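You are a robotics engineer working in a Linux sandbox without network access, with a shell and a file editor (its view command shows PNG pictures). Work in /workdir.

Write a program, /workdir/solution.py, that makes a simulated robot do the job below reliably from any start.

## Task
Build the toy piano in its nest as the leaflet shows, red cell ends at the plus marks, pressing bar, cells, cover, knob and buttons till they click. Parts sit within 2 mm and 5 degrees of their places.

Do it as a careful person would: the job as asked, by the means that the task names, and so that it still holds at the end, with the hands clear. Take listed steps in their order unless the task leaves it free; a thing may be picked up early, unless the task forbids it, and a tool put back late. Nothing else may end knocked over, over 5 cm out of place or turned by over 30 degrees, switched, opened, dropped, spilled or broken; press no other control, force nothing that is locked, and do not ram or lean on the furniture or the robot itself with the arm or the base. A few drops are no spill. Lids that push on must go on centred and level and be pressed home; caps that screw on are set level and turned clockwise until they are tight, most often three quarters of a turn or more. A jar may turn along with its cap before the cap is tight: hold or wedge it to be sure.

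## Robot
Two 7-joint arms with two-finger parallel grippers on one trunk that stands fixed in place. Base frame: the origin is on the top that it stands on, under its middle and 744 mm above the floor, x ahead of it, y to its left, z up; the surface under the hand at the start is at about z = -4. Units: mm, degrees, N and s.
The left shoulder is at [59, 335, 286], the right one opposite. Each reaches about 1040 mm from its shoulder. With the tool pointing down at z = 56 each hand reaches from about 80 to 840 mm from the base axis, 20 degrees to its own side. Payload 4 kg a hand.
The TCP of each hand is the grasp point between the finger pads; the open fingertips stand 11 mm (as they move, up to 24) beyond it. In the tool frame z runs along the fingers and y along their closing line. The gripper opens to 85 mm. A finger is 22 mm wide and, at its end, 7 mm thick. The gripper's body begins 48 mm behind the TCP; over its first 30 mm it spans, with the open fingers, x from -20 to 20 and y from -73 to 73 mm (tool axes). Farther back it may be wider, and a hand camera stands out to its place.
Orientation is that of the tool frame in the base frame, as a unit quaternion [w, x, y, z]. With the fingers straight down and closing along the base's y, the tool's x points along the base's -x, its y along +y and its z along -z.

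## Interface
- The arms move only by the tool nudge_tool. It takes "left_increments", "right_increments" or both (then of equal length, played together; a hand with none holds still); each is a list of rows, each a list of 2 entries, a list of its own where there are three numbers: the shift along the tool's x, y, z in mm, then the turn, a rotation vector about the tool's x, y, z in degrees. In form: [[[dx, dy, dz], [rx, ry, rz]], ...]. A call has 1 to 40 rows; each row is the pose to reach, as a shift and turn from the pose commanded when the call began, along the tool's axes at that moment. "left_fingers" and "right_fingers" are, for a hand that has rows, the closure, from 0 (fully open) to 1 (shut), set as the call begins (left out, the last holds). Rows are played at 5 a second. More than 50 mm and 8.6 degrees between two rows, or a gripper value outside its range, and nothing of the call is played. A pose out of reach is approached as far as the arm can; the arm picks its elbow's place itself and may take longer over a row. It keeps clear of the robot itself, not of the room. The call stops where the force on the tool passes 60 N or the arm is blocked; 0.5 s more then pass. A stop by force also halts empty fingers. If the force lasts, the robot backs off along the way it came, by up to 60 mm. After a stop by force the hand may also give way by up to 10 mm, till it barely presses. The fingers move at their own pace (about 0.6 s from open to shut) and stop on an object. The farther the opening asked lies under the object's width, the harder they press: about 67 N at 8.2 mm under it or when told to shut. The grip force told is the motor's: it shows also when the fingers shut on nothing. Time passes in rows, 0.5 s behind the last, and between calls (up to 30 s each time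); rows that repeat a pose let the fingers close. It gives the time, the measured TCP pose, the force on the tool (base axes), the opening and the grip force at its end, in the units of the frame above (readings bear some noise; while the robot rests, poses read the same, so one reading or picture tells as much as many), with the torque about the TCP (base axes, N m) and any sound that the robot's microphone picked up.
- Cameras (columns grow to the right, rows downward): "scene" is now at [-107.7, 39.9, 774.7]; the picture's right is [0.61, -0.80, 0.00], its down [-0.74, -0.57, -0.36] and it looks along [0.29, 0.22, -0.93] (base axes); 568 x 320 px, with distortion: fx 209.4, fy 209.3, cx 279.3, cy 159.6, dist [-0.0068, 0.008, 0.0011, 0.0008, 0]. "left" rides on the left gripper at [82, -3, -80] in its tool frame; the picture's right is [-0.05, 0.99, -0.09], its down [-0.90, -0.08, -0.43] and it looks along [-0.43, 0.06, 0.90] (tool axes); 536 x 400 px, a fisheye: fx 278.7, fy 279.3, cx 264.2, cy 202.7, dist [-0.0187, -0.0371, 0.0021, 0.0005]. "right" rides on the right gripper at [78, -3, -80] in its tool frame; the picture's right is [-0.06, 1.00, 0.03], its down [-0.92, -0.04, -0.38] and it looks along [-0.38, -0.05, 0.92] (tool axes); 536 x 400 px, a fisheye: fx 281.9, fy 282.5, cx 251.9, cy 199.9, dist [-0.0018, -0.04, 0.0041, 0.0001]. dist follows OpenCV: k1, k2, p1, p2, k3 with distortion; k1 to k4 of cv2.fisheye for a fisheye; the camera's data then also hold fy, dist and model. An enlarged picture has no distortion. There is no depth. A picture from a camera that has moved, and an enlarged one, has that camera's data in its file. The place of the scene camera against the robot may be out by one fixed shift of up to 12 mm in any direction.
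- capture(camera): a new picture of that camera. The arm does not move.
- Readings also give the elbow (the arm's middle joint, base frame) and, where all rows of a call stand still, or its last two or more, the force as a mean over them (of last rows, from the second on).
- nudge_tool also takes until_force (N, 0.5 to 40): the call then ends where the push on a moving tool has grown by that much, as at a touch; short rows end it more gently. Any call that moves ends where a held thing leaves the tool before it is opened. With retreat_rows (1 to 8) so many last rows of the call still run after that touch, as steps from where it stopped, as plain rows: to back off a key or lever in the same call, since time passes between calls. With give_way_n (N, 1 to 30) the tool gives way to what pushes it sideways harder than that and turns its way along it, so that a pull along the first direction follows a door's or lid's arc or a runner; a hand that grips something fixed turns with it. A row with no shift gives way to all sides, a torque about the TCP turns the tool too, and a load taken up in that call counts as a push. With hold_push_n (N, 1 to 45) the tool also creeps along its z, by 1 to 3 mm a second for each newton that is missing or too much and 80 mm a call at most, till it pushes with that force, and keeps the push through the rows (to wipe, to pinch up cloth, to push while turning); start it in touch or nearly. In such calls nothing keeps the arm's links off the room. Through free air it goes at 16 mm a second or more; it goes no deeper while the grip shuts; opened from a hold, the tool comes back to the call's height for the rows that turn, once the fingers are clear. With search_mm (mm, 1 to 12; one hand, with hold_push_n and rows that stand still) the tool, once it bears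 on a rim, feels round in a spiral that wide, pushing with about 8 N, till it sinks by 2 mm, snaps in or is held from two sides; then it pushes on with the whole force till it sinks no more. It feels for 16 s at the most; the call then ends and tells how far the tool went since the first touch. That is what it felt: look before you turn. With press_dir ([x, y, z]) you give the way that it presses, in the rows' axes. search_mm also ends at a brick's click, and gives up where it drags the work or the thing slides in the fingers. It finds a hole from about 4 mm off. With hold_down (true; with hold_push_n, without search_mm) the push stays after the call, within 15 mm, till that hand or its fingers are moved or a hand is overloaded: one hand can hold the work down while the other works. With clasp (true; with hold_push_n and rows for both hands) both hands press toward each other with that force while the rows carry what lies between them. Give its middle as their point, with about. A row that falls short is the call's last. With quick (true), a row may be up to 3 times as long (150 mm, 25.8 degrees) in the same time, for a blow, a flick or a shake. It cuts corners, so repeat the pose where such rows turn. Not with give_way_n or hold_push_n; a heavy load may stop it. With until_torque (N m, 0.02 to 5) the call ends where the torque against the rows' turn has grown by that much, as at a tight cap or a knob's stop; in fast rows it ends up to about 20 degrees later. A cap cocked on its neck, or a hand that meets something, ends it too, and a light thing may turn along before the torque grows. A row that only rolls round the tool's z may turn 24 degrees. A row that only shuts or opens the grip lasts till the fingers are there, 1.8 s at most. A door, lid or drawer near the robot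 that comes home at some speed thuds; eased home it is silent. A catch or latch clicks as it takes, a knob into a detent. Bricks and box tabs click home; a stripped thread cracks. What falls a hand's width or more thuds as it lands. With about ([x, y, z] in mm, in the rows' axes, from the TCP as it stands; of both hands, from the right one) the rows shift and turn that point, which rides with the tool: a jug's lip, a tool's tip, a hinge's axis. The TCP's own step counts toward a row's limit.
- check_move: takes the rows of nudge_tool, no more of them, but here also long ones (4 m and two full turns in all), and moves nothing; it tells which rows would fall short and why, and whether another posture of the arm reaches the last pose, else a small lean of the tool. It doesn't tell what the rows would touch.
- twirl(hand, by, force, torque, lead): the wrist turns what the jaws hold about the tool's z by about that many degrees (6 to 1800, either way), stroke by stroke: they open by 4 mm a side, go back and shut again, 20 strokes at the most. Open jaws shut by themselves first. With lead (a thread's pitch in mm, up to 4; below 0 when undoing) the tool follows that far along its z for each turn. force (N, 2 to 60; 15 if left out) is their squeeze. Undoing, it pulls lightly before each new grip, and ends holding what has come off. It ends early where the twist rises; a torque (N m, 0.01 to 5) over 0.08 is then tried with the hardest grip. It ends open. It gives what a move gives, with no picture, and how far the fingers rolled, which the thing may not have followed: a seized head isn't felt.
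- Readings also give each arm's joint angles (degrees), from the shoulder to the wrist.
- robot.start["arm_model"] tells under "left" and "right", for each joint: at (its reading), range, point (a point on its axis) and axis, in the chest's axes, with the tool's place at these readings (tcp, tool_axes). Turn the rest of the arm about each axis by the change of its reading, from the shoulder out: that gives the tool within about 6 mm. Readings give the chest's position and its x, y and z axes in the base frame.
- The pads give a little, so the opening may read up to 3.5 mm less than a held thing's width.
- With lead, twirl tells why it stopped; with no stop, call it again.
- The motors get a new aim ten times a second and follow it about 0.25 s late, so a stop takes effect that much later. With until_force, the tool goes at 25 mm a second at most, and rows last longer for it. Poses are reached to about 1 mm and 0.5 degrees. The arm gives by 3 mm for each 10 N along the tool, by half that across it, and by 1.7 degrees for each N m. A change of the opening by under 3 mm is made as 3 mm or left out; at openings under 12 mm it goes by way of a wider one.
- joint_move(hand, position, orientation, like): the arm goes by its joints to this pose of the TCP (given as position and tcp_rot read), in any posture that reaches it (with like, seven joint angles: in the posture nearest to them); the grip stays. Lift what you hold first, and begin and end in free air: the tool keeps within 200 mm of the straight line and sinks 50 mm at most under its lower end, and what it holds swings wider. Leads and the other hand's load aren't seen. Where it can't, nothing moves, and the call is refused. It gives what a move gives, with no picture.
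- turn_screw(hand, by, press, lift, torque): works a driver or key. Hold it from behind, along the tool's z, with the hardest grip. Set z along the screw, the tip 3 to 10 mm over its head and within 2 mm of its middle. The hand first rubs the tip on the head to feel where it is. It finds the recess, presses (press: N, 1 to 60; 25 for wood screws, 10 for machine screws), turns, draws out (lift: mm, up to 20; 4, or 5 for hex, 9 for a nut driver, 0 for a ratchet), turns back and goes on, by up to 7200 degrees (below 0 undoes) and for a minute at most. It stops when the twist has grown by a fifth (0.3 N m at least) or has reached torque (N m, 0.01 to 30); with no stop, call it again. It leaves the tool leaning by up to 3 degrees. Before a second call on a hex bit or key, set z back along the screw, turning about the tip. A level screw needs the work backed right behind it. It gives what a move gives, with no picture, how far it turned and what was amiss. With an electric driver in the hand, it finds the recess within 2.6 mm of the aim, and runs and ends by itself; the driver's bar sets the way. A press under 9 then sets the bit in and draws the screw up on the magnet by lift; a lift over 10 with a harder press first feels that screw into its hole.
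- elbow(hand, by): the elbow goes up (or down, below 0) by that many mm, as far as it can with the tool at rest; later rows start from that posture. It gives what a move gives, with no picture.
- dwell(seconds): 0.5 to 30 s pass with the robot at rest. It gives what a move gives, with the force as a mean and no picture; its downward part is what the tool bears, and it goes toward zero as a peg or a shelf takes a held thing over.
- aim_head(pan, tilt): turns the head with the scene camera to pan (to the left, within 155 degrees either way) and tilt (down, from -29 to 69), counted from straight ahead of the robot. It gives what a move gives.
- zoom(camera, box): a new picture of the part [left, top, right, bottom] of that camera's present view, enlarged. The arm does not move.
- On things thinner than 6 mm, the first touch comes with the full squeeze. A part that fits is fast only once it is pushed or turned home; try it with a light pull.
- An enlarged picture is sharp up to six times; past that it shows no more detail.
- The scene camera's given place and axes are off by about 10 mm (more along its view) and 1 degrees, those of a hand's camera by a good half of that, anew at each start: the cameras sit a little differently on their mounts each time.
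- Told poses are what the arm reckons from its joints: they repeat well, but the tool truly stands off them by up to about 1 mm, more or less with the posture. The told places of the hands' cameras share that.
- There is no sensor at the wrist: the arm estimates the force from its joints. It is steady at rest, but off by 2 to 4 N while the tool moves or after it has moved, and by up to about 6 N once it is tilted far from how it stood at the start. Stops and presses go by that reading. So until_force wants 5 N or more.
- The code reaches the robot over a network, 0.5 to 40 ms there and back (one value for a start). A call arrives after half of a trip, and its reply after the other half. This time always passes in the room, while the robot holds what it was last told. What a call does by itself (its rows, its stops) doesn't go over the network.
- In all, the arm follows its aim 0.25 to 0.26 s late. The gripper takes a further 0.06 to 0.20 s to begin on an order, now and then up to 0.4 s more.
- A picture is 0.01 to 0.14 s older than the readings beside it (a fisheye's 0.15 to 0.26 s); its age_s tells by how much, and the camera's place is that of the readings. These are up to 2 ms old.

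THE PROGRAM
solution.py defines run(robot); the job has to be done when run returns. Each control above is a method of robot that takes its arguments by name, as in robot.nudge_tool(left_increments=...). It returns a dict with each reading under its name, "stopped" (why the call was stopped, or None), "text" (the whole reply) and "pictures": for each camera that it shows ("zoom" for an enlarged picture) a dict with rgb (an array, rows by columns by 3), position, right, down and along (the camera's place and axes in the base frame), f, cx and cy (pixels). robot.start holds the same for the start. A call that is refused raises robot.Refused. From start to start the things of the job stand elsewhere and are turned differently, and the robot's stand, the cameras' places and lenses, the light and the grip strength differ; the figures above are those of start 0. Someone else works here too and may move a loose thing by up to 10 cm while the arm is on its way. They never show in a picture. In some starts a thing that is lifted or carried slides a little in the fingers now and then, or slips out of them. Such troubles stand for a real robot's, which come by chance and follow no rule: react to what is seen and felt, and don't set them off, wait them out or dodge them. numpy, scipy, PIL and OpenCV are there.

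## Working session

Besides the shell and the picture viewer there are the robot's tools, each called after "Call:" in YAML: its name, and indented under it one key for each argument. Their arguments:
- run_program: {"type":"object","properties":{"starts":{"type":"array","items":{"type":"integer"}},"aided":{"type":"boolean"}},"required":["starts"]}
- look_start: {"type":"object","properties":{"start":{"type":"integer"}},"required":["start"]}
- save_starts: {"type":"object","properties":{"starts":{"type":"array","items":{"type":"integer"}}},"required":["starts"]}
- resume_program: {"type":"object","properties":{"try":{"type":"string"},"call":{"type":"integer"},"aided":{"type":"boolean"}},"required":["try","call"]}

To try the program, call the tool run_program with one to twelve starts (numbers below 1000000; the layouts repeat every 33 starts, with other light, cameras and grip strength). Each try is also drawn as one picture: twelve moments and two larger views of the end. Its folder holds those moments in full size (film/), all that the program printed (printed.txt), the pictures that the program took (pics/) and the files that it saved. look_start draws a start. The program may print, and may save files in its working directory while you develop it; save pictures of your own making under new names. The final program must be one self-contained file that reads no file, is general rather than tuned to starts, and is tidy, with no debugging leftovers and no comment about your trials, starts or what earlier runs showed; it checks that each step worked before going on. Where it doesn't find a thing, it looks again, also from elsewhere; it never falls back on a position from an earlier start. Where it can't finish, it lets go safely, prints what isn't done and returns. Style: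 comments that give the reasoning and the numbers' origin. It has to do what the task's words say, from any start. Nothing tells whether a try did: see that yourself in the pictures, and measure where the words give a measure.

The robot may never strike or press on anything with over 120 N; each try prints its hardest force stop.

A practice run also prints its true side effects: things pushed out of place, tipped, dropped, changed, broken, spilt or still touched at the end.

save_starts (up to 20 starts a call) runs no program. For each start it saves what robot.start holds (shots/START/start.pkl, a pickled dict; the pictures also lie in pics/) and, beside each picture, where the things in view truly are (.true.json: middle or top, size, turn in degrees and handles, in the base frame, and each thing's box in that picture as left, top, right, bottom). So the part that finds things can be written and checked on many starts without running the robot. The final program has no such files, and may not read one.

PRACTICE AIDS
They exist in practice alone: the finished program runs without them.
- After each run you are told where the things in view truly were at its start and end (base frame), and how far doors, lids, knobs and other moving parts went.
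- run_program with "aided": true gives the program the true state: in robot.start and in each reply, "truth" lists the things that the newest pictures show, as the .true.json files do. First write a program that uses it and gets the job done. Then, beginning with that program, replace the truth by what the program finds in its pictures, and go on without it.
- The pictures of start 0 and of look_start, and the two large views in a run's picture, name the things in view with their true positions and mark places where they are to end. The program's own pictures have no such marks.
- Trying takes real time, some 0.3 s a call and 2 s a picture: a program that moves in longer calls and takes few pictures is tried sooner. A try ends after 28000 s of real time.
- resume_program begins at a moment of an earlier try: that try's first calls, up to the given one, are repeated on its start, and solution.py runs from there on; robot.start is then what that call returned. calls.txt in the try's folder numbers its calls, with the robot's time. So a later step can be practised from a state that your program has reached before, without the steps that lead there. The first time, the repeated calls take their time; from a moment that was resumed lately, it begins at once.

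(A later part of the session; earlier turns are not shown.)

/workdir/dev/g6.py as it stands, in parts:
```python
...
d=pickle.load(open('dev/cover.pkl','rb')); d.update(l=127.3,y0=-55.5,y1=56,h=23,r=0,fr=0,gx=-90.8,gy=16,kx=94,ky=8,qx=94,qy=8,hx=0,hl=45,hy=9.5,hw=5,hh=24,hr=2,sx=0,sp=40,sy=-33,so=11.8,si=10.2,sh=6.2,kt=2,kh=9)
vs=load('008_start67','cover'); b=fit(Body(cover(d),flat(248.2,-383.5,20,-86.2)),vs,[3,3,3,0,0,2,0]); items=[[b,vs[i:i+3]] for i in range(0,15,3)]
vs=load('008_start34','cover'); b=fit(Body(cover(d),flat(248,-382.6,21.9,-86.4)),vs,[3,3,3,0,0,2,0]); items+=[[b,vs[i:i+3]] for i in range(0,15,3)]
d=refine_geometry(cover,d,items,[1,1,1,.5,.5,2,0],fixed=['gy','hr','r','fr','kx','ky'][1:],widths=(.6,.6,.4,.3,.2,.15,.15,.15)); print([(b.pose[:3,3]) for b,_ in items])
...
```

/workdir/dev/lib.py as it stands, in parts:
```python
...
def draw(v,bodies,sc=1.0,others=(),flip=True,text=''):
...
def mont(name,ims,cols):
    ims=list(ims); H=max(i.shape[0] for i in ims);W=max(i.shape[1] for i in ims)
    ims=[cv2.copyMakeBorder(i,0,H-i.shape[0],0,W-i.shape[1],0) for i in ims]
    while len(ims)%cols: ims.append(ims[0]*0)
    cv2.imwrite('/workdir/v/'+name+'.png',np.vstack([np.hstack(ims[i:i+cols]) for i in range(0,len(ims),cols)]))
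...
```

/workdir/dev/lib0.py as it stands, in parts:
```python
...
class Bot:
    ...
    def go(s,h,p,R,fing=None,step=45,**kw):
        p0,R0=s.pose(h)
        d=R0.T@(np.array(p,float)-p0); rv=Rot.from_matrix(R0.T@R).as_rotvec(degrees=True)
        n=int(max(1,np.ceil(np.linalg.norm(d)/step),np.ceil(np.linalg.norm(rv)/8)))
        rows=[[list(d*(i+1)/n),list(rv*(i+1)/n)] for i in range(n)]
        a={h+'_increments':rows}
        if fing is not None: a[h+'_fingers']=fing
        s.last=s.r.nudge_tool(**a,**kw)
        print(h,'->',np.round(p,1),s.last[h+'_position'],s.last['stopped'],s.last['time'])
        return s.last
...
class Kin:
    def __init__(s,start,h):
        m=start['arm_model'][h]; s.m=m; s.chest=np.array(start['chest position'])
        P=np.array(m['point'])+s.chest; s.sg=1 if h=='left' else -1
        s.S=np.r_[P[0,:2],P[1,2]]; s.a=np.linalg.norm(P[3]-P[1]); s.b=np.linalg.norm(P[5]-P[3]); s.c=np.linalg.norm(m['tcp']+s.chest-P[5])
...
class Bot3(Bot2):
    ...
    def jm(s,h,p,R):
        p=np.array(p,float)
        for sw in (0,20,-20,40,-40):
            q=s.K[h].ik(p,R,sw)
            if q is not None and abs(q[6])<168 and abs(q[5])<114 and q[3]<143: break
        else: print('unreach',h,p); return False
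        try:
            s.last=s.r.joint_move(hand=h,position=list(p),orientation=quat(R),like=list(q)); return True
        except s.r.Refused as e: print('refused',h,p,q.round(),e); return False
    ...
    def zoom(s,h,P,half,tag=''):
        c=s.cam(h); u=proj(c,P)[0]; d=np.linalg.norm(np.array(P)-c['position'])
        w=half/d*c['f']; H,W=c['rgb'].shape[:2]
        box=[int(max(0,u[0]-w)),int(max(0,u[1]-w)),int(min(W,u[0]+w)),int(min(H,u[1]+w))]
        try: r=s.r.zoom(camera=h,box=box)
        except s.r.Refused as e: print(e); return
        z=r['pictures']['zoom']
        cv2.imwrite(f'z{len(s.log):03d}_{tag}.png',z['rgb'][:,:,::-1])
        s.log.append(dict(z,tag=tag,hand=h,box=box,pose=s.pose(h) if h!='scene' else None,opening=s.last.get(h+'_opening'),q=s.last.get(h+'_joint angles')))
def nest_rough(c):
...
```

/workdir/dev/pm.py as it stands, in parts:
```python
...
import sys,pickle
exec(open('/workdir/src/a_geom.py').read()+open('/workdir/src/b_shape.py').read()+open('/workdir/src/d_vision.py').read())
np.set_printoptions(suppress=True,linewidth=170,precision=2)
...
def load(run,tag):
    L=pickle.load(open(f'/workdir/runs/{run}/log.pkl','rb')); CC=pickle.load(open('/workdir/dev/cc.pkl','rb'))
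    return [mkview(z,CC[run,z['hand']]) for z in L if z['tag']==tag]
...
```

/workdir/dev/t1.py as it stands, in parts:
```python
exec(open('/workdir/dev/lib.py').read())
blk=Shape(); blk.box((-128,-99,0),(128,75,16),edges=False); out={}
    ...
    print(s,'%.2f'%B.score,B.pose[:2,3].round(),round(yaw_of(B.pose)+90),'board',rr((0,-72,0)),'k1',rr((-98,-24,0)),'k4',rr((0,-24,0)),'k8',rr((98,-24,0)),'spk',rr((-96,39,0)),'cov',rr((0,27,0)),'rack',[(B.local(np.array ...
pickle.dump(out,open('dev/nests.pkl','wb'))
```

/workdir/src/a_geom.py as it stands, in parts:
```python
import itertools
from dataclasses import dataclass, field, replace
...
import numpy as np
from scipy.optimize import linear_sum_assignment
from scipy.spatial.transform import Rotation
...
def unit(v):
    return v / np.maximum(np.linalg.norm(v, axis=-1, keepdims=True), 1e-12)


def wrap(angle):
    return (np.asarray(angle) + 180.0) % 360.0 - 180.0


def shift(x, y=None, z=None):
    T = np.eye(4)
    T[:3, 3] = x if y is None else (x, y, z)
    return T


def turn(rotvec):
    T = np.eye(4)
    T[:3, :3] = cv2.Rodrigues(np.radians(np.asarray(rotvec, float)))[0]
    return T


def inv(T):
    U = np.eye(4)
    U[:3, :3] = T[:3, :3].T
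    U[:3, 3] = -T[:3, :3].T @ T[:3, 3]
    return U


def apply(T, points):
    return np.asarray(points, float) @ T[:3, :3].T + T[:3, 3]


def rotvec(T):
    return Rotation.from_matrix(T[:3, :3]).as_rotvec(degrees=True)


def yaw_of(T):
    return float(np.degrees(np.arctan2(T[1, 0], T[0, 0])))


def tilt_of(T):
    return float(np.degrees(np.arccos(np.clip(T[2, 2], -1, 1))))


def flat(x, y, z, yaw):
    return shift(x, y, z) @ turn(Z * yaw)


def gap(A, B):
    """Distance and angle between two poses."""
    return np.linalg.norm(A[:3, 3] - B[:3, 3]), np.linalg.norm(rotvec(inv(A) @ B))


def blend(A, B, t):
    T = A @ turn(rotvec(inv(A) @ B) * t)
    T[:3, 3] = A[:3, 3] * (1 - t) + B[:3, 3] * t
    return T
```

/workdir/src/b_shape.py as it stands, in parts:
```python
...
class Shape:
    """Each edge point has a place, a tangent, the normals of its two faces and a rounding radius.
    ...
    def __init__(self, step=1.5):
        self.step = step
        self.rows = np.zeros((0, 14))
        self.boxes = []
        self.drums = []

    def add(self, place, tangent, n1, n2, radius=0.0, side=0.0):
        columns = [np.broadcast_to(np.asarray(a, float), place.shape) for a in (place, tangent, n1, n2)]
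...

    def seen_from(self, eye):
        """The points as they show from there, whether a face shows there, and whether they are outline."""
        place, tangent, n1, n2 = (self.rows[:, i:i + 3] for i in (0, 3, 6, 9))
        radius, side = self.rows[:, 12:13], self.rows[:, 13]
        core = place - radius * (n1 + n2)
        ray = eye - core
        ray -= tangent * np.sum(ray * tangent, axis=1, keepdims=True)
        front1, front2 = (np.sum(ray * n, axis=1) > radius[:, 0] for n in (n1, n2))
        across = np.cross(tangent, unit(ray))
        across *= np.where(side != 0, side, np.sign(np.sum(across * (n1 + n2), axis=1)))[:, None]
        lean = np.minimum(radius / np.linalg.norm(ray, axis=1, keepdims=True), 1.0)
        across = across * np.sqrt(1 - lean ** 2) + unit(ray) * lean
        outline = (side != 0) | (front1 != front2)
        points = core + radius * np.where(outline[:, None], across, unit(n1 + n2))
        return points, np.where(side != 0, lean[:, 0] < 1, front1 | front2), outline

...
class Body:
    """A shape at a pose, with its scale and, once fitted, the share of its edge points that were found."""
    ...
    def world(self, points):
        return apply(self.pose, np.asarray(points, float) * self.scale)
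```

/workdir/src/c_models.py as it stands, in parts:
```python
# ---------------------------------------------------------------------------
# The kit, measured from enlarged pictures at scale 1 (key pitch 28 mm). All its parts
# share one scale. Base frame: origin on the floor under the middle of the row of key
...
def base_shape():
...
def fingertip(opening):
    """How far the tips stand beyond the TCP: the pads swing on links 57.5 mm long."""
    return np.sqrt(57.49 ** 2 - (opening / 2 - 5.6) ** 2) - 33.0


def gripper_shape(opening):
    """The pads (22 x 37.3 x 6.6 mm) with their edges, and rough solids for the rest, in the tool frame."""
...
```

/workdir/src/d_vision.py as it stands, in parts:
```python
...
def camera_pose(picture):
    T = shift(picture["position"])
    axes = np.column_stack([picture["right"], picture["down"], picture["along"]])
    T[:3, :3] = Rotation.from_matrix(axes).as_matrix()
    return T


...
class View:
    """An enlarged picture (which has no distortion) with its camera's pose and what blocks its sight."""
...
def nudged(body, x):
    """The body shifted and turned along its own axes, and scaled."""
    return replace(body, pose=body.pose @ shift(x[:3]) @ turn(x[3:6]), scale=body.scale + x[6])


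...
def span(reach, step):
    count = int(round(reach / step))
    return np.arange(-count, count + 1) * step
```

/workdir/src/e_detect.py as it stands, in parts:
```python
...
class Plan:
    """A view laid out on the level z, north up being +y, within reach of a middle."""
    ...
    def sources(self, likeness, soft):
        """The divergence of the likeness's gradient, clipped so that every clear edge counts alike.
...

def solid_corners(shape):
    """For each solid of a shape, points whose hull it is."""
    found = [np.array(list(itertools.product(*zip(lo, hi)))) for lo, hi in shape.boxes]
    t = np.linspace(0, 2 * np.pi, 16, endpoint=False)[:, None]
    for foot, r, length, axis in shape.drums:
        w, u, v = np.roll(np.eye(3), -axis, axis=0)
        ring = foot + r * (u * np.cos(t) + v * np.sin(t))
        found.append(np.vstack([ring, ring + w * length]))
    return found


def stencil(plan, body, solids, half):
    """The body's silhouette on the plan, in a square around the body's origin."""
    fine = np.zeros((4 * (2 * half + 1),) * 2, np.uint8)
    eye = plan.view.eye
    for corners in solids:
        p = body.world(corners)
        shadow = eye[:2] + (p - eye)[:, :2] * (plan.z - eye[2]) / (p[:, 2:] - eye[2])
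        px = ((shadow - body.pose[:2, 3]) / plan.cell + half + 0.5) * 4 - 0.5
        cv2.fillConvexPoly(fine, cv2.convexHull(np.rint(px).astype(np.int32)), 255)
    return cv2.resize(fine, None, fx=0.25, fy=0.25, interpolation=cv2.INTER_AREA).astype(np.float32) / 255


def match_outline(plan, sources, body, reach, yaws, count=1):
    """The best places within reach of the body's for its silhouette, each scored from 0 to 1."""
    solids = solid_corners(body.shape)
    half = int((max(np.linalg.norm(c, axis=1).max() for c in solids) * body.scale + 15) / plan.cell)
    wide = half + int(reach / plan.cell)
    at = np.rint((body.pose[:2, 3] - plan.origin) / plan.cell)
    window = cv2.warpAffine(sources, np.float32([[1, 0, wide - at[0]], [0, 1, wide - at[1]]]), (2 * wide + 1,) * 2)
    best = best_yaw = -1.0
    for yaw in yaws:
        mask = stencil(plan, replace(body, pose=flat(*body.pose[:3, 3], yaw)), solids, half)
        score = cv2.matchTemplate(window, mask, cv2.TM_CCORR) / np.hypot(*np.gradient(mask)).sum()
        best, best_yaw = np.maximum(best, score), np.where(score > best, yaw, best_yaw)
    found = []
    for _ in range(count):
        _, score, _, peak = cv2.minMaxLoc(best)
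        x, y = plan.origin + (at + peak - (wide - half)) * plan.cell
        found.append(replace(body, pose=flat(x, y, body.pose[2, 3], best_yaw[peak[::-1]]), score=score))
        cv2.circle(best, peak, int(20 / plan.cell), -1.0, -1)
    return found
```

```bash
cd /workdir && cat > src/f_arm.py <<'E'
# ---------------------------------------------------------------------------
# The arms: what they reach, what they must keep clear of, and how they move and look.
# ---------------------------------------------------------------------------
WIDE = 85.2                     # the opening read with the fingers fully open
DOWN = np.diag([1.0, -1, -1, 1])


class Setback(Exception):
    """A step did not work out; the text says what was seen or felt."""


def hand_pose(heading, tilt):
    """The tool with its camera toward the heading and the fingers leaning that way by tilt."""
    return turn(Z * heading) @ turn(Y * -tilt) @ DOWN


def zyz(R):
    return np.degrees([np.arctan2(R[1, 2], R[0, 2]), np.arccos(np.clip(R[2, 2], -1, 1)),
                       np.arctan2(R[2, 1], -R[2, 0])])


def straight(A, B, step):
    """Poses from A (left out) to B, at most step mm and a sixth of that in degrees apart."""
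    distance, angle = gap(A, B)
    count = int(max(distance, angle * 6) / step) + 1
    return [blend(A, B, (i + 1) / count) for i in range(count)]


class Rig:
    """The robot with its newest readings."""

    def __init__(self, robot):
        self.robot = robot
        self.readings = dict(robot.start)

    def call(self, name, **arguments):
        try:
            reply = getattr(self.robot, name)(**arguments)
        except self.robot.Refused as refusal:
            raise Setback(f"{name} was refused: {refusal}") from None
        self.readings.update(reply)
        return reply


@dataclass
class Room:
    """The table's height, the middle of the leaflet's foot, and the robot's own columns (x, y, radius)."""
    table: float
    leaflet: np.ndarray
    columns: list
    tallest: float = 50.0       # the cover with its handle, while it lies on the table

    def clearance(self, balls):
        """The least gap between these balls (x, y, z, radius) and what stands up from the table."""
        x, y, z = apply(inv(self.leaflet), balls[:, :3]).T
        # The sheet is 390 mm wide, 280 high and leans back by 30 degrees against the wall;
        # another kit's leaflet stands in line with it on the right.
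        beside = np.minimum(np.abs(x) - 200, 520 - x)
        gaps = [np.maximum.reduce([beside, z - 280, 0.5 * z - 0.866 * y]), 170 - y]
        gaps += [np.hypot(balls[:, 0] - a, balls[:, 1] - b) - r for a, b, r in self.columns]
        return float(np.min(np.array(gaps) - balls[:, 3]))


class Arm:
    def __init__(self, rig, side):
        self.rig, self.side = rig, side
        self.sign = 1 if side == "left" else -1
        model = rig.readings["arm_model"][side]
        points = np.vstack([model["point"], model["tcp"]]) + rig.readings["chest position"]
        self.shoulder = np.append(points[0, :2], points[1, 2])
        self.upper, self.fore, self.hand = np.linalg.norm(points[3::2] - points[1:-1:2], axis=1)
        self.lens = rig.readings["pictures"][side]
        self.told_mount = inv(self.pose) @ camera_pose(self.lens)
        self.correction = np.eye(4)     # from the camera's told pose to its true one
        self.load = None                # the held part, in the tool frame
        self.room = self.other = None
        self.parked = False

    def read(self, name):
        return np.array(self.rig.readings[f"{self.side}_{name}"], float)

    @property
    def pose(self):
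        T = shift(self.read("position"))
        T[:3, :3] = Rotation.from_quat(np.roll(self.read("tcp_rot"), -1)).as_matrix()
        return T

    @property
    def opening(self):
        return float(np.clip(self.read("opening"), 0, WIDE))

    @property
    def mount(self):
        return self.told_mount @ self.correction

    # Reach ---------------------------------------------------------------
    def wrist(self, T):
        return T[:3, 3] - self.hand * T[:3, 2] - self.shoulder

    def bend(self, T):
        squares = np.sum(self.wrist(T) ** 2) - self.upper ** 2 - self.fore ** 2
        return np.degrees(np.arccos(np.clip(squares / (2 * self.upper * self.fore), -1, 1)))

    def joints_for(self, T, swivel):
        """Shoulder and wrist are ball joints, so the elbow's swivel from straight up fixes all seven angles."""
        line, bend = unit(self.wrist(T)), self.bend(T)
        out = turn(line * swivel)[:3, :3] @ unit(Z - line * line[2])
        upper = unit(line * (self.upper + self.fore * np.cos(np.radians(bend)))
                     + out * self.fore * np.sin(np.radians(bend)))
        hinge = np.cross(out, line)
        frame = np.column_stack([np.cross(hinge, upper), hinge, upper])
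        first = zyz(frame)
        if abs(first[2]) > 90:
            first = first * (1, -1, 1) + (180, 0, 180)
        last = zyz((frame @ turn(Y * bend)[:3, :3]).T @ T[:3, :3]) + (0, 0, 180)
        return wrap(np.r_[first * (-self.sign, 1, self.sign), bend, last * (self.sign, 1, self.sign)])

    def posture(self, T):
        """Joint angles a few degrees inside their ranges, and how strained they are; None if out of reach."""
        bend = self.bend(T)
        if 20 < bend < 142.5:
            for swivel in (0, 10, -10, 20, -20, 32, -32):
                q = self.joints_for(T, swivel)
                if abs(q[4]) < 125 and 15 < q[5] < 112 and abs(q[6]) < 168:
                    return q, abs(swivel) + max(0, bend - 137) * 3 + max(0, 38 - bend)
        return None

    def balls(self, T, opening=None, load=None):
        """Balls (x, y, z, radius) that fill the fingers, palm, camera and wrist, and mark a load's corners."""
        opening = self.opening if opening is None else opening
        tip = fingertip(opening)
        rows = [(0, g * y, z, r) for g in (-1, 1) for y, z, r in (
            (opening / 2 + 3, tip - 12, 12), (opening / 2 + 20, tip - 62, 22), (43 + opening / 10, -68, 22))]
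        rows += [(0, 0, z, 48) for z in (-100, -170, -240, -310)] + [(80, 0, -90, 30)]
        if load is not None:
            rows += [(*p, 0) for p in load.world(load.shape.corners())]
        rows = np.array(rows, float)
        rows[:, :3] = apply(T, rows[:, :3])
        return rows

    # Paths ---------------------------------------------------------------
    def chart(self, T, roll):
        """A pose as the wrist's bearing and radius, the height, the tool's lean, and its spin.

        Straight lines in these values stay within reach and wind the last joint (now at roll) the right way.
        """
        wrist = self.wrist(T)
        bearing = np.degrees(np.arctan2(wrist[1], wrist[0]))
        local = turn(Z * -bearing) @ T
        lean = unit(np.cross(-Z, local[:3, 2])) * (180 - tilt_of(local))
        near = -self.sign * roll
        spin = near + wrap(yaw_of(turn(-lean) @ local) - near)
        return np.array([bearing, np.hypot(*wrist[:2]), T[2, 3], lean[0], lean[1], spin])

    def charted(self, values):
        bearing, radius, height, lean_x, lean_y, spin = values
        swing = turn(Z * bearing)
        T = swing @ turn((lean_x, lean_y, 0)) @ hand_pose(spin, 0)
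        T[:3, 3] = self.shoulder + swing[:3, 0] * radius + self.hand * T[:3, 2]
        T[2, 3] = height
        return T

    def sweep(self, a, b):
        coarse = [self.charted(a + (b - a) * t) for t in np.linspace(0, 1, 7)]
        # A row may be 50 mm and 8.6 degrees long.
        count = int(6 * max(max(d / 44, angle / 7.8) for d, angle in map(gap, coarse, coarse[1:]))) + 1
        return [self.charted(a + (b - a) * (i + 1) / count) for i in range(count)]

    def aloft(self, T):
        """The pose, raised if need be till hand and load pass over all that lies on the table."""
        balls = self.balls(T, load=self.load)
        return shift(Z * max(0, self.room.table + self.room.tallest + 14 - np.min(balls[:, 2] - balls[:, 3]))) @ T

    def route(self, A, B, roll):
        """The sweep from A to B, with a step aside at either end where it would graze something."""
        def room_for(poses):
            if not all(15 < self.bend(T) < 144.5 for T in poses):
                return -1e3
            return self.room.clearance(np.vstack([self.balls(T, load=self.load) for T in poses]))

        def asides(T):
            forward, outward = -self.room.leaflet[:3, 1], unit((T[:3, 3] - self.shoulder) * (1, 1, 0))
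            return [0 * Z, forward * 60, outward * 70, X * 80, forward * 130, outward * 150, forward * 60 + Z * 150]

        wanted = min(12, room_for([A]) - 1, room_for([B]) - 1)
        tried = []
        for a, b in sorted(itertools.product(asides(A), asides(B)), key=lambda ab: np.linalg.norm(ab, axis=1).sum()):
            first, last = shift(a) @ A, shift(b) @ B
            poses = (straight(A, first, 35) + self.sweep(self.chart(first, self.read("joint angles")[6]),
                                                         self.chart(last, roll)) + straight(last, B, 35))
            tried.append((room_for(poses), poses))
            if tried[-1][0] >= wanted:
                break
        room, poses = max(tried, key=lambda pair: pair[0])
        if room < min(wanted, -5):
            raise Setback(f"the {self.side} hand has no free way")
        return poses

    # Moves ---------------------------------------------------------------
    def play(self, poses, opening=None, **options):
        """Rows count from the pose commanded, so going by the measured one also takes out what it lacked."""
        back = inv(self.pose)
        options[f"{self.side}_increments"] = [[(back @ T)[:3, 3].tolist(), rotvec(back @ T).tolist()] for T in poses]
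        if opening is not None:
            options[f"{self.side}_fingers"] = float(np.clip(1 - opening / WIDE, 0, 1))
        return self.rig.call("nudge_tool", **options)

    def grip(self, opening):
        self.play([self.pose] * 3, opening)

    def move(self, T, step=25, opening=None, **options):
        """A straight move. The repeated last row lets the arm come to rest before a picture, which is 0.26 s old."""
        return self.play(straight(self.pose, T, step) + [T], opening, **options)

    def settle(self, T, within=0.25):
        for _ in range(4):
            distance, angle = gap(self.pose, T)
            if distance < within and angle < 0.7 * within:
                break
            self.move(T, 10)

    def travel(self, T, opening=None):
        """Goes there over the top of things, with the other arm out of the way."""
        self.other.park()
        self.parked = False
        self.fly(T, opening)

    def fly(self, T, opening=None):
        here, A, B = self.pose, self.aloft(self.pose), self.aloft(T)
        if self.posture(T) is None or self.posture(B) is None:
            raise Setback(f"out of the {self.side} hand's reach")
        joints = self.posture(B)[0]
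        poses = straight(here, A, 25) + self.route(A, B, joints[6]) + [B]
        # At 22 rows a call, its whole turn stays under 180 degrees.
        for part in np.array_split(np.array(poses), (len(poses) + 21) // 22):
            reply = self.play(list(part), opening)
            if reply["stopped"] or not self.near(part[-1]):
                break
        if not self.near(B):
            if np.linalg.norm(self.read("ft_force")) > 20:
                raise Setback(f"the {self.side} hand met something on its way")
            self.change_posture(B)
        if not self.near(T, 1):
            self.move(T)

    def near(self, T, within=5):
        distance, angle = gap(self.pose, T)
        return distance < within and angle < 0.4 * within

    def change_posture(self, T):
        """Goes by the joints where rows fall short; from higher up, since the tool may then sink by 50 mm."""
        high = shift(Z * 60) @ T
        joints = (self.posture(high) or self.posture(T))[0]
        self.move(shift(Z * 60) @ self.aloft(self.pose))
        quaternion = np.roll(Rotation.from_matrix(T[:3, :3]).as_quat(), 1)
        self.rig.call("joint_move", hand=self.side, position=high[:3, 3].tolist(),
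                      orientation=quaternion.tolist(), like=joints.tolist())
        self.move(T)
        if not self.near(T):
            raise Setback(f"the {self.side} hand fell short")

    def park(self):
        """Folds the arm away to its own side, above the height of the leaflets."""
        if not self.parked:
            spin = self.chart(self.pose, self.read("joint angles")[6])[5]
            self.fly(self.charted([self.sign * 70, 320, 310, 0, 0, np.clip(spin, -140, 140)]))
            self.parked = True

    # Pictures ------------------------------------------------------------
    def outlooks(self, point, distance, tilts=(0, 15, 30, 45)):
        """Poses within reach from which the camera has that point ahead, in the clear beside the fingers."""
        ahead = np.array([-np.sin(np.radians(12)), 0, np.cos(np.radians(12))])
        found = []
        for heading, tilt in itertools.product(range(0, 360, 20), tilts):
            T = shift(point) @ hand_pose(heading, tilt) @ shift(-self.mount[:3, 3] - ahead * distance)
            posture = self.posture(T)
            if posture and posture[1] < 12 and self.room.clearance(self.balls(T, WIDE)) > 25:
                found.append(T)
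        return found

    def effort(self, T):
        """About how many rows the way there takes."""
        now = self.chart(self.pose, self.read("joint angles")[6])
        then = self.chart(T, self.joints_for(T, 0)[6])
        return max(gap(self.pose, T)[0] / 44, gap(self.pose, T)[1] / 7.8, abs(then[5] - now[5]) / 10)

    def look(self, points):
        """An enlarged picture that holds these points, as far as the camera sees them."""
        lens = self.lens
        q = apply(inv(self.pose @ self.mount), points)
        angle = np.minimum(np.arctan2(np.hypot(q[:, 0], q[:, 1]), q[:, 2]), 0.85)
        radius = angle * np.polyval(np.append(lens["dist"][::-1], 1), angle ** 2) * lens["f"]
        uv = unit(q[:, :2]) * radius[:, None] + (lens["cx"], lens["cy"])
        size = np.array(lens["rgb"].shape[1::-1])
        lo, hi = np.clip(uv.min(0), 0, size), np.clip(uv.max(0), 0, size)
        # Enlarged pictures are square, and gain nothing past six times.
        half = np.clip(np.max(hi - lo) / 2, 45, size[1] / 2)
        middle = np.clip((lo + hi) / 2, half, size - half)
        box = [int(v) for v in np.r_[middle - half, middle + half]]
        picture = self.rig.call("zoom", camera=self.side, box=box)["pictures"]["zoom"]
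        told = camera_pose(picture)
        return View(picture, told @ self.correction, [Body(gripper_shape(self.opening), told @ inv(self.told_mount))])


def around(point, reach):
    return np.asarray(point, float) + reach * np.array([X, -X, Y, -Y])


E
python - <<'E'
import re
p='/workdir/src/b_shape.py'; s=open(p).read()
s=s.replace('''    def seen_from(self, eye):''','''    def solids(self):
        """For each solid, points whose hull it is."""
        found = [np.array(list(itertools.product(*zip(lo, hi)))) for lo, hi in self.boxes]
        t = np.linspace(0, 2 * np.pi, 16, endpoint=False)[:, None]
        for foot, r, length, axis in self.drums:
            w, u, v = np.roll(np.eye(3), -axis, axis=0)
            ring = foot + r * (u * np.cos(t) + v * np.sin(t))
            found.append(np.vstack([ring, ring + w * length]))
        return found

    def corners(self):
        """The corners of the box around all solids."""
        if self.bounds is None:
            points = np.vstack(self.solids())
            self.bounds = np.array(list(itertools.product(*zip(points.min(0), points.max(0)))))
        return self.bounds

    def seen_from(self, eye):''').replace('''        self.drums = []
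''','''        self.drums = []
        self.bounds = None
''')
open(p,'w').write(s)
p='/workdir/src/e_detect.py'; s=open(p).read()
a=s.index('def solid_corners'); b=s.index('def stencil'); s=s[:a]+s[b:]
s=s.replace('solid_corners(body.shape)','body.shape.solids()'); open(p,'w').write(s)
E
cat > /tmp/a.py <<'E'
exec(open('/workdir/dev/lib.py').read())
N=pickle.load(open('dev/nests.pkl','rb')); CC=pickle.load(open('dev/cc.pkl','rb'))
blk=Shape(); blk.box((-128,-99,0),(128,75,16),edges=False); BASE=base_shape()
def blueness(v):
    r,g,b=v.smooth.transpose(2,0,1); return np.clip(((b-r)/(b+r+10)-.1)/.1,0,1)*(g>r)
ims=[]
for run in ('008_start34','008_start67'):
    L=pickle.load(open(f'runs/{run}/log.pkl','rb'))
    for h in ('left','right'):
        Z_=[z for z in L if z['tag']=='base' and z['hand']==h][::3]
        for z in Z_[:4]:
            T=np.eye(4);T[:3,3],T[:3,:3]=z['pose']
            v=View(z,camera_pose(z),[Body(gripper_shape(z['opening']),T)]); t=time.time()
            g=N[1].copy(); g[2,3]=np.random.uniform(0,15)
            pl=Plan(v,g[2,3]+14,g[:3,3],230,2); S=pl.sources(blueness(v),.08)
            B=max((match_outline(pl,S,Body(blk,g,s),40,yaw_of(g)+span(6,1.5))[0] for s in 1+span(.15,.025)),key=lambda b:b.score); s0=B.score
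            B=fit(replace(B,shape=BASE),[v],[5,5,0,1,1,2,.03],search=[span(4,1),span(4,1),0,0,0,span(1,.5),span(.024,.008)],widths=(1.5,1,.6,.3,.2))
            print(run,h,'%.2f %.2f'%(s0,B.score),B.count,B.pose[:3,3],'%.3f'%B.scale,rotvec(turn(Z*90)@B.pose),'%.1f'%(time.time()-t))
        for z in [z for z in L if z['tag']=='fing' and z['hand']==h][:2]:
            T=np.eye(4);T[:3,3],T[:3,:3]=z['pose']
            v=View(z,camera_pose(z)@CC[run,h]); 
            G=fit(Body(gripper_shape(z['opening']),T),[v],[3,3,6,0,0,0,0],search=[span(2,.5),span(2,.5),span(6,.5),0,0,0,0],widths=(.6,.3,.2)); print('  pads',G.score,G.count,(inv(T)@G.pose)[:3,3],G.spread[:3]); ims.append(draw(v,[G],.8))
mont('a',ims,4)
E
python /tmp/a.py
```

```text
008_start34 left 0.65 0.90 2541 [313.3  -46.75   1.75] 1.066 [ 0.21 -0.11  1.21] 0.3
008_start34 left 0.59 0.89 2343 [320.62 -57.52   1.75] 1.071 [ 0.12 -0.14  1.21] 0.3
008_start34 left 0.69 0.86 2507 [318.59 -62.12  14.74] 1.000 [-0.01 -0.15  1.22] 0.3
008_start34 left 0.71 0.87 2535 [310.15 -64.     8.72] 1.034 [ 0.01 -0.13  1.2 ] 0.3
  pads 0.9580573951434879 453 [0.21 0.19 0.36] [0.06 0.03 0.07]
  pads 0.9251700680272109 441 [0.31 0.18 0.08] [0.07 0.03 0.1 ]
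008_start34 right 0.65 0.91 2559 [310.56 -56.23   3.06] 0.999 [-0.24  0.11  0.09] 0.3
008_start34 right 0.67 0.89 2421 [311.54 -59.52  12.79] 0.948 [-0.03 -0.19  0.03] 0.3
008_start34 right 0.69 0.84 2451 [313.45 -57.56  10.54] 0.955 [-0.07 -0.27  0.02] 0.3
008_start34 right 0.74 0.89 2414 [313.18 -55.52   5.75] 0.986 [ 0.07 -0.01  0.  ] 0.3
  pads 0.9358669833729216 421 [ 0.13 -0.63 -1.41] [0.07 0.04 0.09]
  pads 0.9863013698630136 438 [ 0.39 -0.47 -1.36] [0.08 0.03 0.12]
008_start67 left 0.71 0.92 2515 [313.32 -57.01  14.12] 0.950 [0.42 0.56 1.14] 0.3
008_start67 left 0.64 0.91 2339 [309.53 -60.08   4.76] 0.995 [ 0.7  -0.51  1.12] 0.3
008_start67 left 0.66 0.89 2445 [307.88 -55.16  12.6 ] 0.944 [ 0.19 -0.81  1.14] 0.3
008_start67 left 0.72 0.89 2510 [309.44 -52.49   3.94] 0.990 [-0.34 -0.63  0.94] 0.3
  pads 0.9702517162471396 437 [ 0.47 -0.13  0.33] [0.07 0.04 0.09]
  pads 0.9840909090909091 440 [ 0.56 -0.13  0.18] [0.08 0.03 0.11]
008_start67 right 0.71 0.89 2499 [306.91 -51.69  13.86] 1.021 [0.62 0.96 1.1 ] 0.3
008_start67 right 0.62 0.87 2495 [311.82 -60.79   2.56] 1.079 [-0.89  0.25  1.09] 0.3
008_start67 right 0.66 0.87 2523 [317.43 -60.54   3.72] 1.087 [-0.75 -0.69  1.09] 0.3
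008_start67 right 0.64 0.89 2428 [318.6  -49.66   0.51] 1.117 [ 0.87 -0.86  1.07] 0.3
  pads 0.9094922737306843 453 [-0.   -0.1   0.26] [0.06 0.03 0.06]
  pads 0.9682539682539683 441 [ 0.02 -0.16  0.13] [0.07 0.02 0.09]
```

```bash
cd /workdir && cat > src/g_setup.py <<'E'
# ---------------------------------------------------------------------------
# Setting up: where the base and the leaflet are, and how the hand cameras truly sit.
# ---------------------------------------------------------------------------
def blueness(view):
    r, g, b = view.smooth.transpose(2, 0, 1)
    return np.clip((b - r) / (b + r + 10) * 10 - 1, 0, 1) * (g > r)


def base_outline(view, guess, reach, yaws, scales):
    """The base by its blue silhouette."""
    block = Shape()
    block.box((-128, -99, 0), (128, 75, 16), edges=False)
    plan = Plan(view, guess[2, 3] + 12, guess[:3, 3], reach + 200, 2 + reach / 400)
    sources = plan.sources(blueness(view), 0.08)
    return max((match_outline(plan, sources, Body(block, guess, scale), reach, yaws)[0] for scale in scales),
               key=lambda body: body.score)


def base_from_head(rig):
    """Good to some 25 mm. The player's side faces the robot, so the base's x points about along -y."""
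    picture = rig.robot.start["pictures"]["scene"]
    for pan in (0, 45, -45, None):
        base = base_outline(View(picture, camera_pose(picture)), flat(350, 0, 6, 0), 560, span(44, 2) - 90, (0.95, 1.03))
        if base.score > 0.3:
            return base
        if pan is not None:
            rig.call("aim_head", pan=pan, tilt=62)
            picture = rig.call("capture", camera="scene")["pictures"]["scene"]
    raise Setback("the base is nowhere to be seen")


def base_from_hand(view, guess):
    """The base in one picture. Its size stands in for its distance, which only a second place can tell apart."""
    rough = base_outline(view, guess, 60, yaw_of(guess) + span(9, 1.5), 1 + span(0.15, 0.025))
    return fit(replace(rough, shape=base_shape()), [view], (5, 5, 0, 1, 1, 2, 0.03), widths=(1.5, 1, 0.6, 0.3, 0.2),
               search=(span(4, 1), span(4, 1), 0, 0, 0, span(1, 0.5), span(0.024, 0.008)))


def solve_mount(arm, base, doubt, sights, pads):
    """The camera's correction, and the level base, that agree best with all that was seen.

    sights: pairs of the camera's told pose and the base in the camera's frame.
    pads: places of the TCP in the camera's frame. The arm's own errors are about 0.3 mm and 0.07 degrees.
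    """
    def unpack(x):
        return shift(x[:3]) @ turn(x[3:6]), nudged(base, np.r_[x[6:9], 0, 0, x[9:]])

    def misses(x):
        correction, body = unpack(x)
        rows = [x / np.r_[10, 10, 10, 1, 1, 1, doubt]]
        for told, seen in sights:
            pose = seen.pose.copy()
            pose[:3, 3] *= body.scale / seen.scale
            miss = inv(body.pose) @ told @ correction @ pose
            rows += [miss[:3, 3] / 0.3, rotvec(miss) / 0.07]
        return np.concatenate(rows + [apply(arm.told_mount @ correction, p) / 0.35 for p in pads])

    return unpack(least_squares(misses, np.zeros(11), loss="soft_l1", f_scale=3).x)


def calibrate(arm, base, doubt, count):
    """Looks at the base from count places and at the hand's own pads; gives the base as now known."""
    places = []
    for distance in (250, 300, 360, 430):
        if len(places) < 8:
            places += arm.outlooks(base.world((0, -10, 8)), distance)
    sights, been = [], []
    while places and len(sights) < count and len(been) < count + 3:
        def novelty(T):
            gaps = [gap(T @ arm.mount, U @ arm.mount) for U in been]
            return min([min(d, 200) + min(angle, 110) for d, angle in gaps], default=0) - 3 * arm.effort(T)

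        been.append(places.pop(int(np.argmax([novelty(T) for T in places]))))
        with suppress(Setback):
            arm.travel(been[-1], WIDE)
            view = arm.look(around(base.world((0, -10, 8)), 150))
            seen = base_from_hand(view, base.pose)
            if seen.score > 0.62 and seen.count > 600:
                sights.append((view.pose @ inv(arm.correction), replace(seen, pose=inv(view.pose) @ seen.pose)))
    if len(sights) < count - 1:
        raise Setback(f"the {arm.side} camera does not make out the base")
    arm.correction, _ = solve_mount(arm, base, doubt, sights, [])
    # Views from above hardly tell how far back along the fingers the camera sits; the pads do.
    pads = []
    for opening in (70, 48, 59, 80):
        if len(pads) < 2:
            arm.grip(opening)
            view = arm.look(around(arm.pose[:3, 3], opening / 2 + 25))
            hand = view.blockers.pop()
            for reach, step, widths in ((12, 1.5, (2, 1)), (3, 0.5, (0.6, 0.3, 0.2))):
                hand = fit(hand, [view], (9, 9, 9, 0, 0, 0, 0), search=[span(reach, step)] * 3 + [0] * 4, widths=widths)
            if hand.score > 0.75:
                pads.append((inv(view.pose) @ hand.pose)[:3, 3])
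    arm.correction, base = solve_mount(arm, base, doubt, sights, pads)
    return replace(base, shape=base_shape())


E
sed -i 's/^import itertools/import itertools\nfrom contextlib import suppress/; s/from scipy.optimize import linear_sum_assignment/from scipy.optimize import least_squares, linear_sum_assignment/' src/a_geom.py
cat > dev/hooks.py <<'E'

# ======== dev hooks ========
import pickle as _pk, time as _tm, traceback as _tb, sys as _sys
np.set_printoptions(suppress=True,linewidth=200,precision=2)
LOG=[]; _memo={}; _keep=[]; _OUT=open('dev.txt','w'); RIG=[None]; NV=[0]
def D(*a):
    print('%6.1f'%(RIG[0].readings['time'] if RIG[0] else 0),*a,file=_OUT,flush=True)
def _conv(o):
    if isinstance(o,(Shape,View)):
        if id(o) not in _memo:
            d=dict(o.__dict__)
            if isinstance(o,View):
                d={k:v for k,v in d.items() if k in('rgb','f','centre','size','pose','blockers','n','who','time')}; d['rgb']=cv2.imencode('.png',o.rgb)[1].tobytes()
            _keep.append(o); _memo[id(o)]={'__c':type(o).__name__,**_conv(d)}
        return _memo[id(o)]
    if isinstance(o,Body): return {'__c':'Body',**_conv(o.__dict__)}
    if isinstance(o,dict): return {k:_conv(v) for k,v in o.items()}
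    if isinstance(o,(list,tuple)): return [_conv(v) for v in o]
    if isinstance(o,np.ndarray): return o.copy()
    return o
def _who(n=2):
    f=_sys._getframe(n); out=[]
    while f and len(out)<3:
        if not f.f_code.co_name.startswith(('<','_')): out.append(f.f_code.co_name)
        f=f.f_back
    return '<'.join(out)
_look=Arm.look
def _look2(self,*a,**k):
    v=_look(self,*a,**k); v.n=NV[0]; NV[0]+=1; v.who=self.side+' '+_who(); v.time=self.rig.readings['time']; LOG.append(('view',_conv(v),self.rig.readings.get('truth'))); D(' view',v.n,v.who); return v
Arm.look=_look2
_fit=fit
def fit(body,views,doubt,others=(),search=None,**k):
    r=_fit(body,views,doubt,others,search,**k); E=inv(body.pose)@r.pose
    LOG.append(('fit',_conv(dict(body=body,views=views,doubt=doubt,others=list(others),search=search,**k)),_conv(r),_who()))
    D('  fit#%d'%(len(LOG)-1),_who(),[getattr(v,'n',-1) for v in views],'sc %.2f n %d'%(r.score,r.count),'d',E[:3,3],rotvec(E),'s %.3f'%r.scale); return r
_call=Rig.call
def _call2(self,name,**a):
    RIG[0]=self
    try: r=_call(self,name,**a)
    except Setback as e: D('REFUSED',e); raise
    self.n=getattr(self,'n',0)+1
    if name in('nudge_tool','joint_move','elbow'):
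        h=a.get('hand') or ('left' if 'left_increments' in a else 'right')
        extra={k:v for k,v in r.items() if not k.startswith(('left_','right_','chest','head')) and k not in('text','time','pictures','truth','stopped')}
        D('   c%d'%self.n,name[:5],h[0],_who(3),len(a.get(h+'_increments',[])),{k:np.round(v,2).tolist() for k,v in a.items() if not k.endswith(('increments','fingers')) and name=='nudge_tool'} or '','p',r[h+'_position'],'F',r[h+'_ft_force'],'o',r[h+'_opening'],r[h+'_grip_force'],'q',np.round(r[h+'_joint angles']).astype(int).tolist(),('STOP '+str(r['stopped'])) if r['stopped'] else '',extra or '')
    return r
Rig.call=_call2
_print=print
_run=run
def run(robot):
    t=_tm.process_time()
    try: _run(robot)
    except BaseException: D(_tb.format_exc()); _print(_tb.format_exc()[-600:])
    finally:
        _pk.dump(LOG,open('log.pkl','wb')); D('END cpu %.0f'%(_tm.process_time()-t),'views',NV[0])
E
cat > dev/x1.py <<'E'
def run(robot):
    rig=Rig(robot); arms=[Arm(rig,'left'),Arm(rig,'right')]
    base=base_from_head(rig); D('head',base.score,base.pose[:3,3],yaw_of(base.pose))
    room=Room(-4,base.pose@shift(0,235,-10),[(*a.shoulder[:2],55) for a in arms]+[(-45,0,55)])
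    for a,b in zip(arms,arms[::-1]): a.room,a.other=room,b
    order=sorted(arms,key=lambda a:abs(np.linalg.norm((base.pose[:3,3]-a.shoulder)[:2])-400))
    grid=np.array([(x,y,0) for x in range(-600,580,40) for y in range(-330,400,40) if not(abs(x)<200 and y>240) and not(abs(x)<130 and -100<y<70)],float); unseen=np.ones(len(grid))
    for a,doubt,n in zip(order,((40,40,12,5,.06),(.7,.7,.7,.1,.001)),(3,2)):
        base=calibrate(a,base,doubt,n); D('CAL',a.side,a.correction[:3,3],rotvec(a.correction),base.pose[:3,3],'%.2f %.4f'%(yaw_of(base.pose),base.scale))
        room.table=base.pose[2,3]-FLOOR_HEIGHT; room.leaflet=base.pose@shift(0,243,-10.6)
    LOG.append(('base',_conv(base)))
    P=apply(base.pose,grid); C=[]
    for a in arms:
        hand=gripper_shape(WIDE)
        for b,r,sp,t in itertools.product(range(-90,91,18),(260,380,500,620),(0,80,-80,155,-155),(0,20)):
            T=a.charted([b,r,room.table+270,0,0,sp])@turn(Y*t)
            if a.posture(T) and room.clearance(a.balls(T,WIDE))>30:
                cam=T@a.mount; q=apply(inv(cam),P); ray=unit(P-cam[:3,3]); loc=ray@T[:3,:3]
                C.append((a,T,(np.abs(q[:,:2]).max(1)<q[:,2]*.68)&(ray[:,2]<-.75)&(loc[:,0]>-.6*loc[:,2])))
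    D('cands',len(C))
    for i in range(12):
        a,T,seen=max(C,key=lambda c:(c[2]@unseen)/(c[0].effort(c[1])+30+15*c[0].parked))
        if seen@unseen<2: break
        D('survey',a.side,T[:3,3],seen@unseen,unseen.sum()); unseen[seen]=0
        try: a.travel(T,WIDE); a.look(apply(a.pose@a.mount,around(Z,1)))
        except Setback as e: D('SETBACK',e)
    p=base.world((95,262,20))
    for n in range(2):
        want=base.pose[:3,:3]@unit(np.array([(n-.5)*.8,-.6,.8]))
        C=[(a,T) for a in arms for T in a.outlooks(p,320)]
        a,T=max(C,key=lambda c:unit((c[1]@c[0].mount)[:3,3]-p)@want)
        try: a.travel(T,WIDE); a.look(around(p,140))
        except Setback as e: D('SETBACK',e)
E
cat > build.sh <<'E'
#!/bin/sh
# usage: build.sh [extra files]   (no extras = final program)
cd /workdir; cat src/*.py "$@" > solution.py; python -m py_compile solution.py && wc -l solution.py
E
chmod +x build.sh; ./build.sh dev/x1.py dev/hooks.py
cat >> dev/lib.py <<'E'
def rundir(s): return sorted(glob.glob(f'/workdir/runs/*_start{s}'))[-1] if isinstance(s,int) else '/workdir/runs/'+s
def loadlog(s):
    memo={}
    def un(o):
        if isinstance(o,dict):
            if '__c' not in o: return {k:un(v) for k,v in o.items()}
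            if id(o) not in memo:
                d={k:un(v) for k,v in o.items() if k!='__c'}
                if o['__c']=='View':
                    x=View(dict(rgb=cv2.imdecode(np.frombuffer(d.pop('rgb'),np.uint8),1),f=d['f'],cx=d['centre'][0],cy=d['centre'][1]),d['pose'],d['blockers'])
                else: x=object.__new__(globals()[o['__c']])
                x.__dict__.update(d); memo[id(o)]=x
            return memo[id(o)]
        if isinstance(o,(list,tuple)): return [un(v) for v in o]
        return o
    raw=pickle.load(open(rundir(s)+'/log.pkl','rb')); return un(raw)
def views(L,who=''): return [e[1] for e in L if e[0]=='view' and who in e[1].who]
E
```

```text
1147 solution.py
```

Call:
run_program:
  starts: [1,16,24]
  aided: true

```text
start 1: the program ran to its end; ended at 133 s after 69 calls; force stops 0; side effects: none; picture: runs/009_start1/film.png
truly, at the start (base frame, mm): contact board middle [422.0, -24.0, 12.0], turned 100.0 degrees; dome strip middle [473.0, -27.0, 13.0], turned -89.0 degrees; red piano key middle [406.0, 323.0, 8.0], turned 139.0 degrees; orange piano key middle [101.0, 180.0, 4.0], turned 12.0 degrees; yellow piano key middle [263.0, 263.0, 8.0], turned 158.0 degrees; green piano key middle [364.0, 172.0, 8.0], turned -51.0 degrees; teal piano key middle [541.0, 241.0, 4.0], turned 147.0 degrees; blue piano key middle [333.0, 457.0, 4.0], turned 56.0 degrees; purple piano key middle [126.0, 7.0, 4.0], turned 170.0 degrees; pink piano key middle [320.0, 250.0, 8.0], turned 1.0 degrees; large speaker middle [573.0, -325.0, 3.0], turned 49.0 degrees; key bar middle [521.0, -46.0, 15.0], turned 85.0 degrees; dry cell middle [386.0, -217.0, 4.0], turned 158.0 degrees; dry cell middle [423.0, -379.0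, 10.0], turned 176.0 degrees; dry cell middle [357.0, -517.0, 4.0], turned 125.0 degrees; piano cover middle [248.0, -384.0, 20.0], turned -86.0 degrees
truly, at the end (base frame, mm): contact board middle [422.0, -24.0, 12.0], turned 100.0 degrees; dome strip middle [473.0, -27.0, 13.0], turned -89.0 degrees; red piano key middle [406.0, 323.0, 8.0], turned 139.0 degrees; orange piano key middle [101.0, 180.0, 4.0], turned 12.0 degrees; yellow piano key middle [263.0, 263.0, 8.0], turned 158.0 degrees; green piano key middle [364.0, 172.0, 8.0], turned -51.0 degrees; teal piano key middle [541.0, 241.0, 4.0], turned 147.0 degrees; blue piano key middle [333.0, 457.0, 4.0], turned 56.0 degrees; purple piano key middle [126.0, 7.0, 4.0], turned 170.0 degrees; pink piano key middle [320.0, 250.0, 8.0], turned 1.0 degrees; large speaker middle [573.0, -325.0, 3.0], turned 49.0 degrees; key bar middle [521.0, -46.0, 15.0], turned 85.0 degrees; dry cell middle [386.0, -217.0, 4.0], turned 158.0 degrees; dry cell middle [423.0, -379.0, 10.0], turned 176.0 degrees; dry cell middle [357.0, -517.0, 4.0], turned 125.0 degrees; piano cover middle [248.0, -384.0, 20.0], turned -86.0 degrees

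start 16: the program ran to its end; ended at 165 s after 77 calls; force stops 0; side effects: none; picture: runs/009_start16/film.png
truly, at the start (base frame, mm): contact board middle [336.0, 426.0, 9.0], turned -85.0 degrees; dome strip middle [381.0, 431.0, 10.0], turned -79.0 degrees; red piano key middle [124.0, 644.0, 5.0], turned -62.0 degrees; orange piano key middle [191.0, 797.0, 5.0], turned 56.0 degrees; yellow piano key middle [427.0, 805.0, 1.0], turned 6.0 degrees; green piano key middle [237.0, 715.0, 5.0], turned 122.0 degrees; teal piano key middle [55.0, 808.0, 5.0], turned -89.0 degrees; blue piano key middle [175.0, 905.0, 5.0], turned -55.0 degrees; purple piano key middle [115.0, 693.0, 5.0], turned -71.0 degrees; pink piano key middle [66.0, 733.0, 5.0], turned 119.0 degrees; large speaker middle [445.0, 10.0, 5.0], turned 54.0 degrees; key bar middle [426.0, 440.0, 12.0], turned -79.0 degrees; dry cell middle [252.0, 228.0, 2.0], turned 82.0 degrees; dry cell middle [274.0, 110.0, 2.0], turned -73.0 degrees; dry cell middle [395.0, 48.0, 11.0], turned -73.0 degrees; piano cover middle [139.0, 81.0, 17.0], turned -74.0 degrees
truly, at the end (base frame, mm): contact board middle [336.0, 426.0, 9.0], turned -85.0 degrees; dome strip middle [381.0, 431.0, 10.0], turned -79.0 degrees; red piano key middle [124.0, 644.0, 5.0], turned -62.0 degrees; orange piano key middle [191.0, 797.0, 5.0], turned 56.0 degrees; yellow piano key middle [427.0, 805.0, 1.0], turned 6.0 degrees; green piano key middle [237.0, 715.0, 5.0], turned 122.0 degrees; teal piano key middle [55.0, 808.0, 5.0], turned -89.0 degrees; blue piano key middle [175.0, 905.0, 5.0], turned -55.0 degrees; purple piano key middle [115.0, 693.0, 5.0], turned -71.0 degrees;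 pink piano key middle [66.0, 733.0, 5.0], turned 119.0 degrees; large speaker middle [445.0, 10.0, 5.0], turned 54.0 degrees; key bar middle [426.0, 440.0, 12.0], turned -79.0 degrees; dry cell middle [252.0, 228.0, 2.0], turned 82.0 degrees; dry cell middle [274.0, 110.0, 2.0], turned -73.0 degrees; dry cell middle [395.0, 48.0, 11.0], turned -73.0 degrees; piano cover middle [139.0, 81.0, 17.0], turned -74.0 degrees

start 24: the program ran to its end; ended at 142 s after 76 calls; force stops 0; side effects: none; picture: runs/009_start24/film.png
truly, at the start (base frame, mm): contact board middle [358.0, 399.0, 14.0], turned 103.0 degrees; dome strip middle [412.0, 404.0, 15.0], turned -87.0 degrees; red piano key middle [362.0, 625.0, 10.0], turned -84.0 degrees; orange piano key middle [180.0, 747.0, 10.0], turned 127.0 degrees; yellow piano key middle [84.0, 613.0, 6.0], turned -156.0 degrees; green piano key middle [215.0, 666.0, 10.0], turned 112.0 degrees; teal piano key middle [498.0, 706.0, 6.0], turned 40.0 degrees; blue piano key middle [276.0, 823.0, 10.0], turned -107.0 degrees; purple piano key middle [184.0, 611.0, 10.0], turned -97.0 degrees; pink piano key middle [341.0, 747.0, 10.0], turned 67.0 degrees; large speaker middle [462.0, 178.0, 11.0], turned 145.0 degrees; key bar middle [463.0, 386.0, 17.0], turned 100.0 degrees; dry cell middle [345.0, 149.0, 16.0], turned -82.0 degrees; dry cell middle [358.0, 62.0, 16.0], turned -82.0 degrees; dry cell middle [317.0, -87.0, 6.0], turned -105.0 degrees; piano cover middle [137.0, 51.0, 22.0], turned 82.0 degrees
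truly, at the end (base frame, mm): contact board middle [358.0, 399.0, 14.0], turned 103.0 degrees; dome strip middle [412.0, 404.0, 15.0], turned -87.0 degrees; red piano key middle [362.0, 625.0, 10.0], turned -84.0 degrees; orange piano key middle [180.0, 747.0, 10.0], turned 127.0 degrees; yellow piano key middle [84.0, 613.0, 6.0], turned -156.0 degrees; green piano key middle [215.0, 666.0, 10.0], turned 112.0 degrees; teal piano key middle [498.0, 706.0, 6.0], turned 40.0 degrees; blue piano key middle [276.0, 823.0, 10.0], turned -107.0 degrees; purple piano key middle [184.0, 611.0, 10.0], turned -97.0 degrees; pink piano key middle [341.0, 747.0, 10.0], turned 67.0 degrees; large speaker middle [462.0, 178.0, 11.0], turned 145.0 degrees; key bar middle [463.0, 386.0, 17.0], turned 100.0 degrees; dry cell middle [345.0, 149.0, 16.0], turned -82.0 degrees; dry cell middle [358.0, 62.0, 16.0], turned -82.0 degrees; dry cell middle [317.0, -87.0, 6.0], turned -105.0 degrees; piano cover middle [137.0, 51.0, 22.0], turned 82.0 degrees
```

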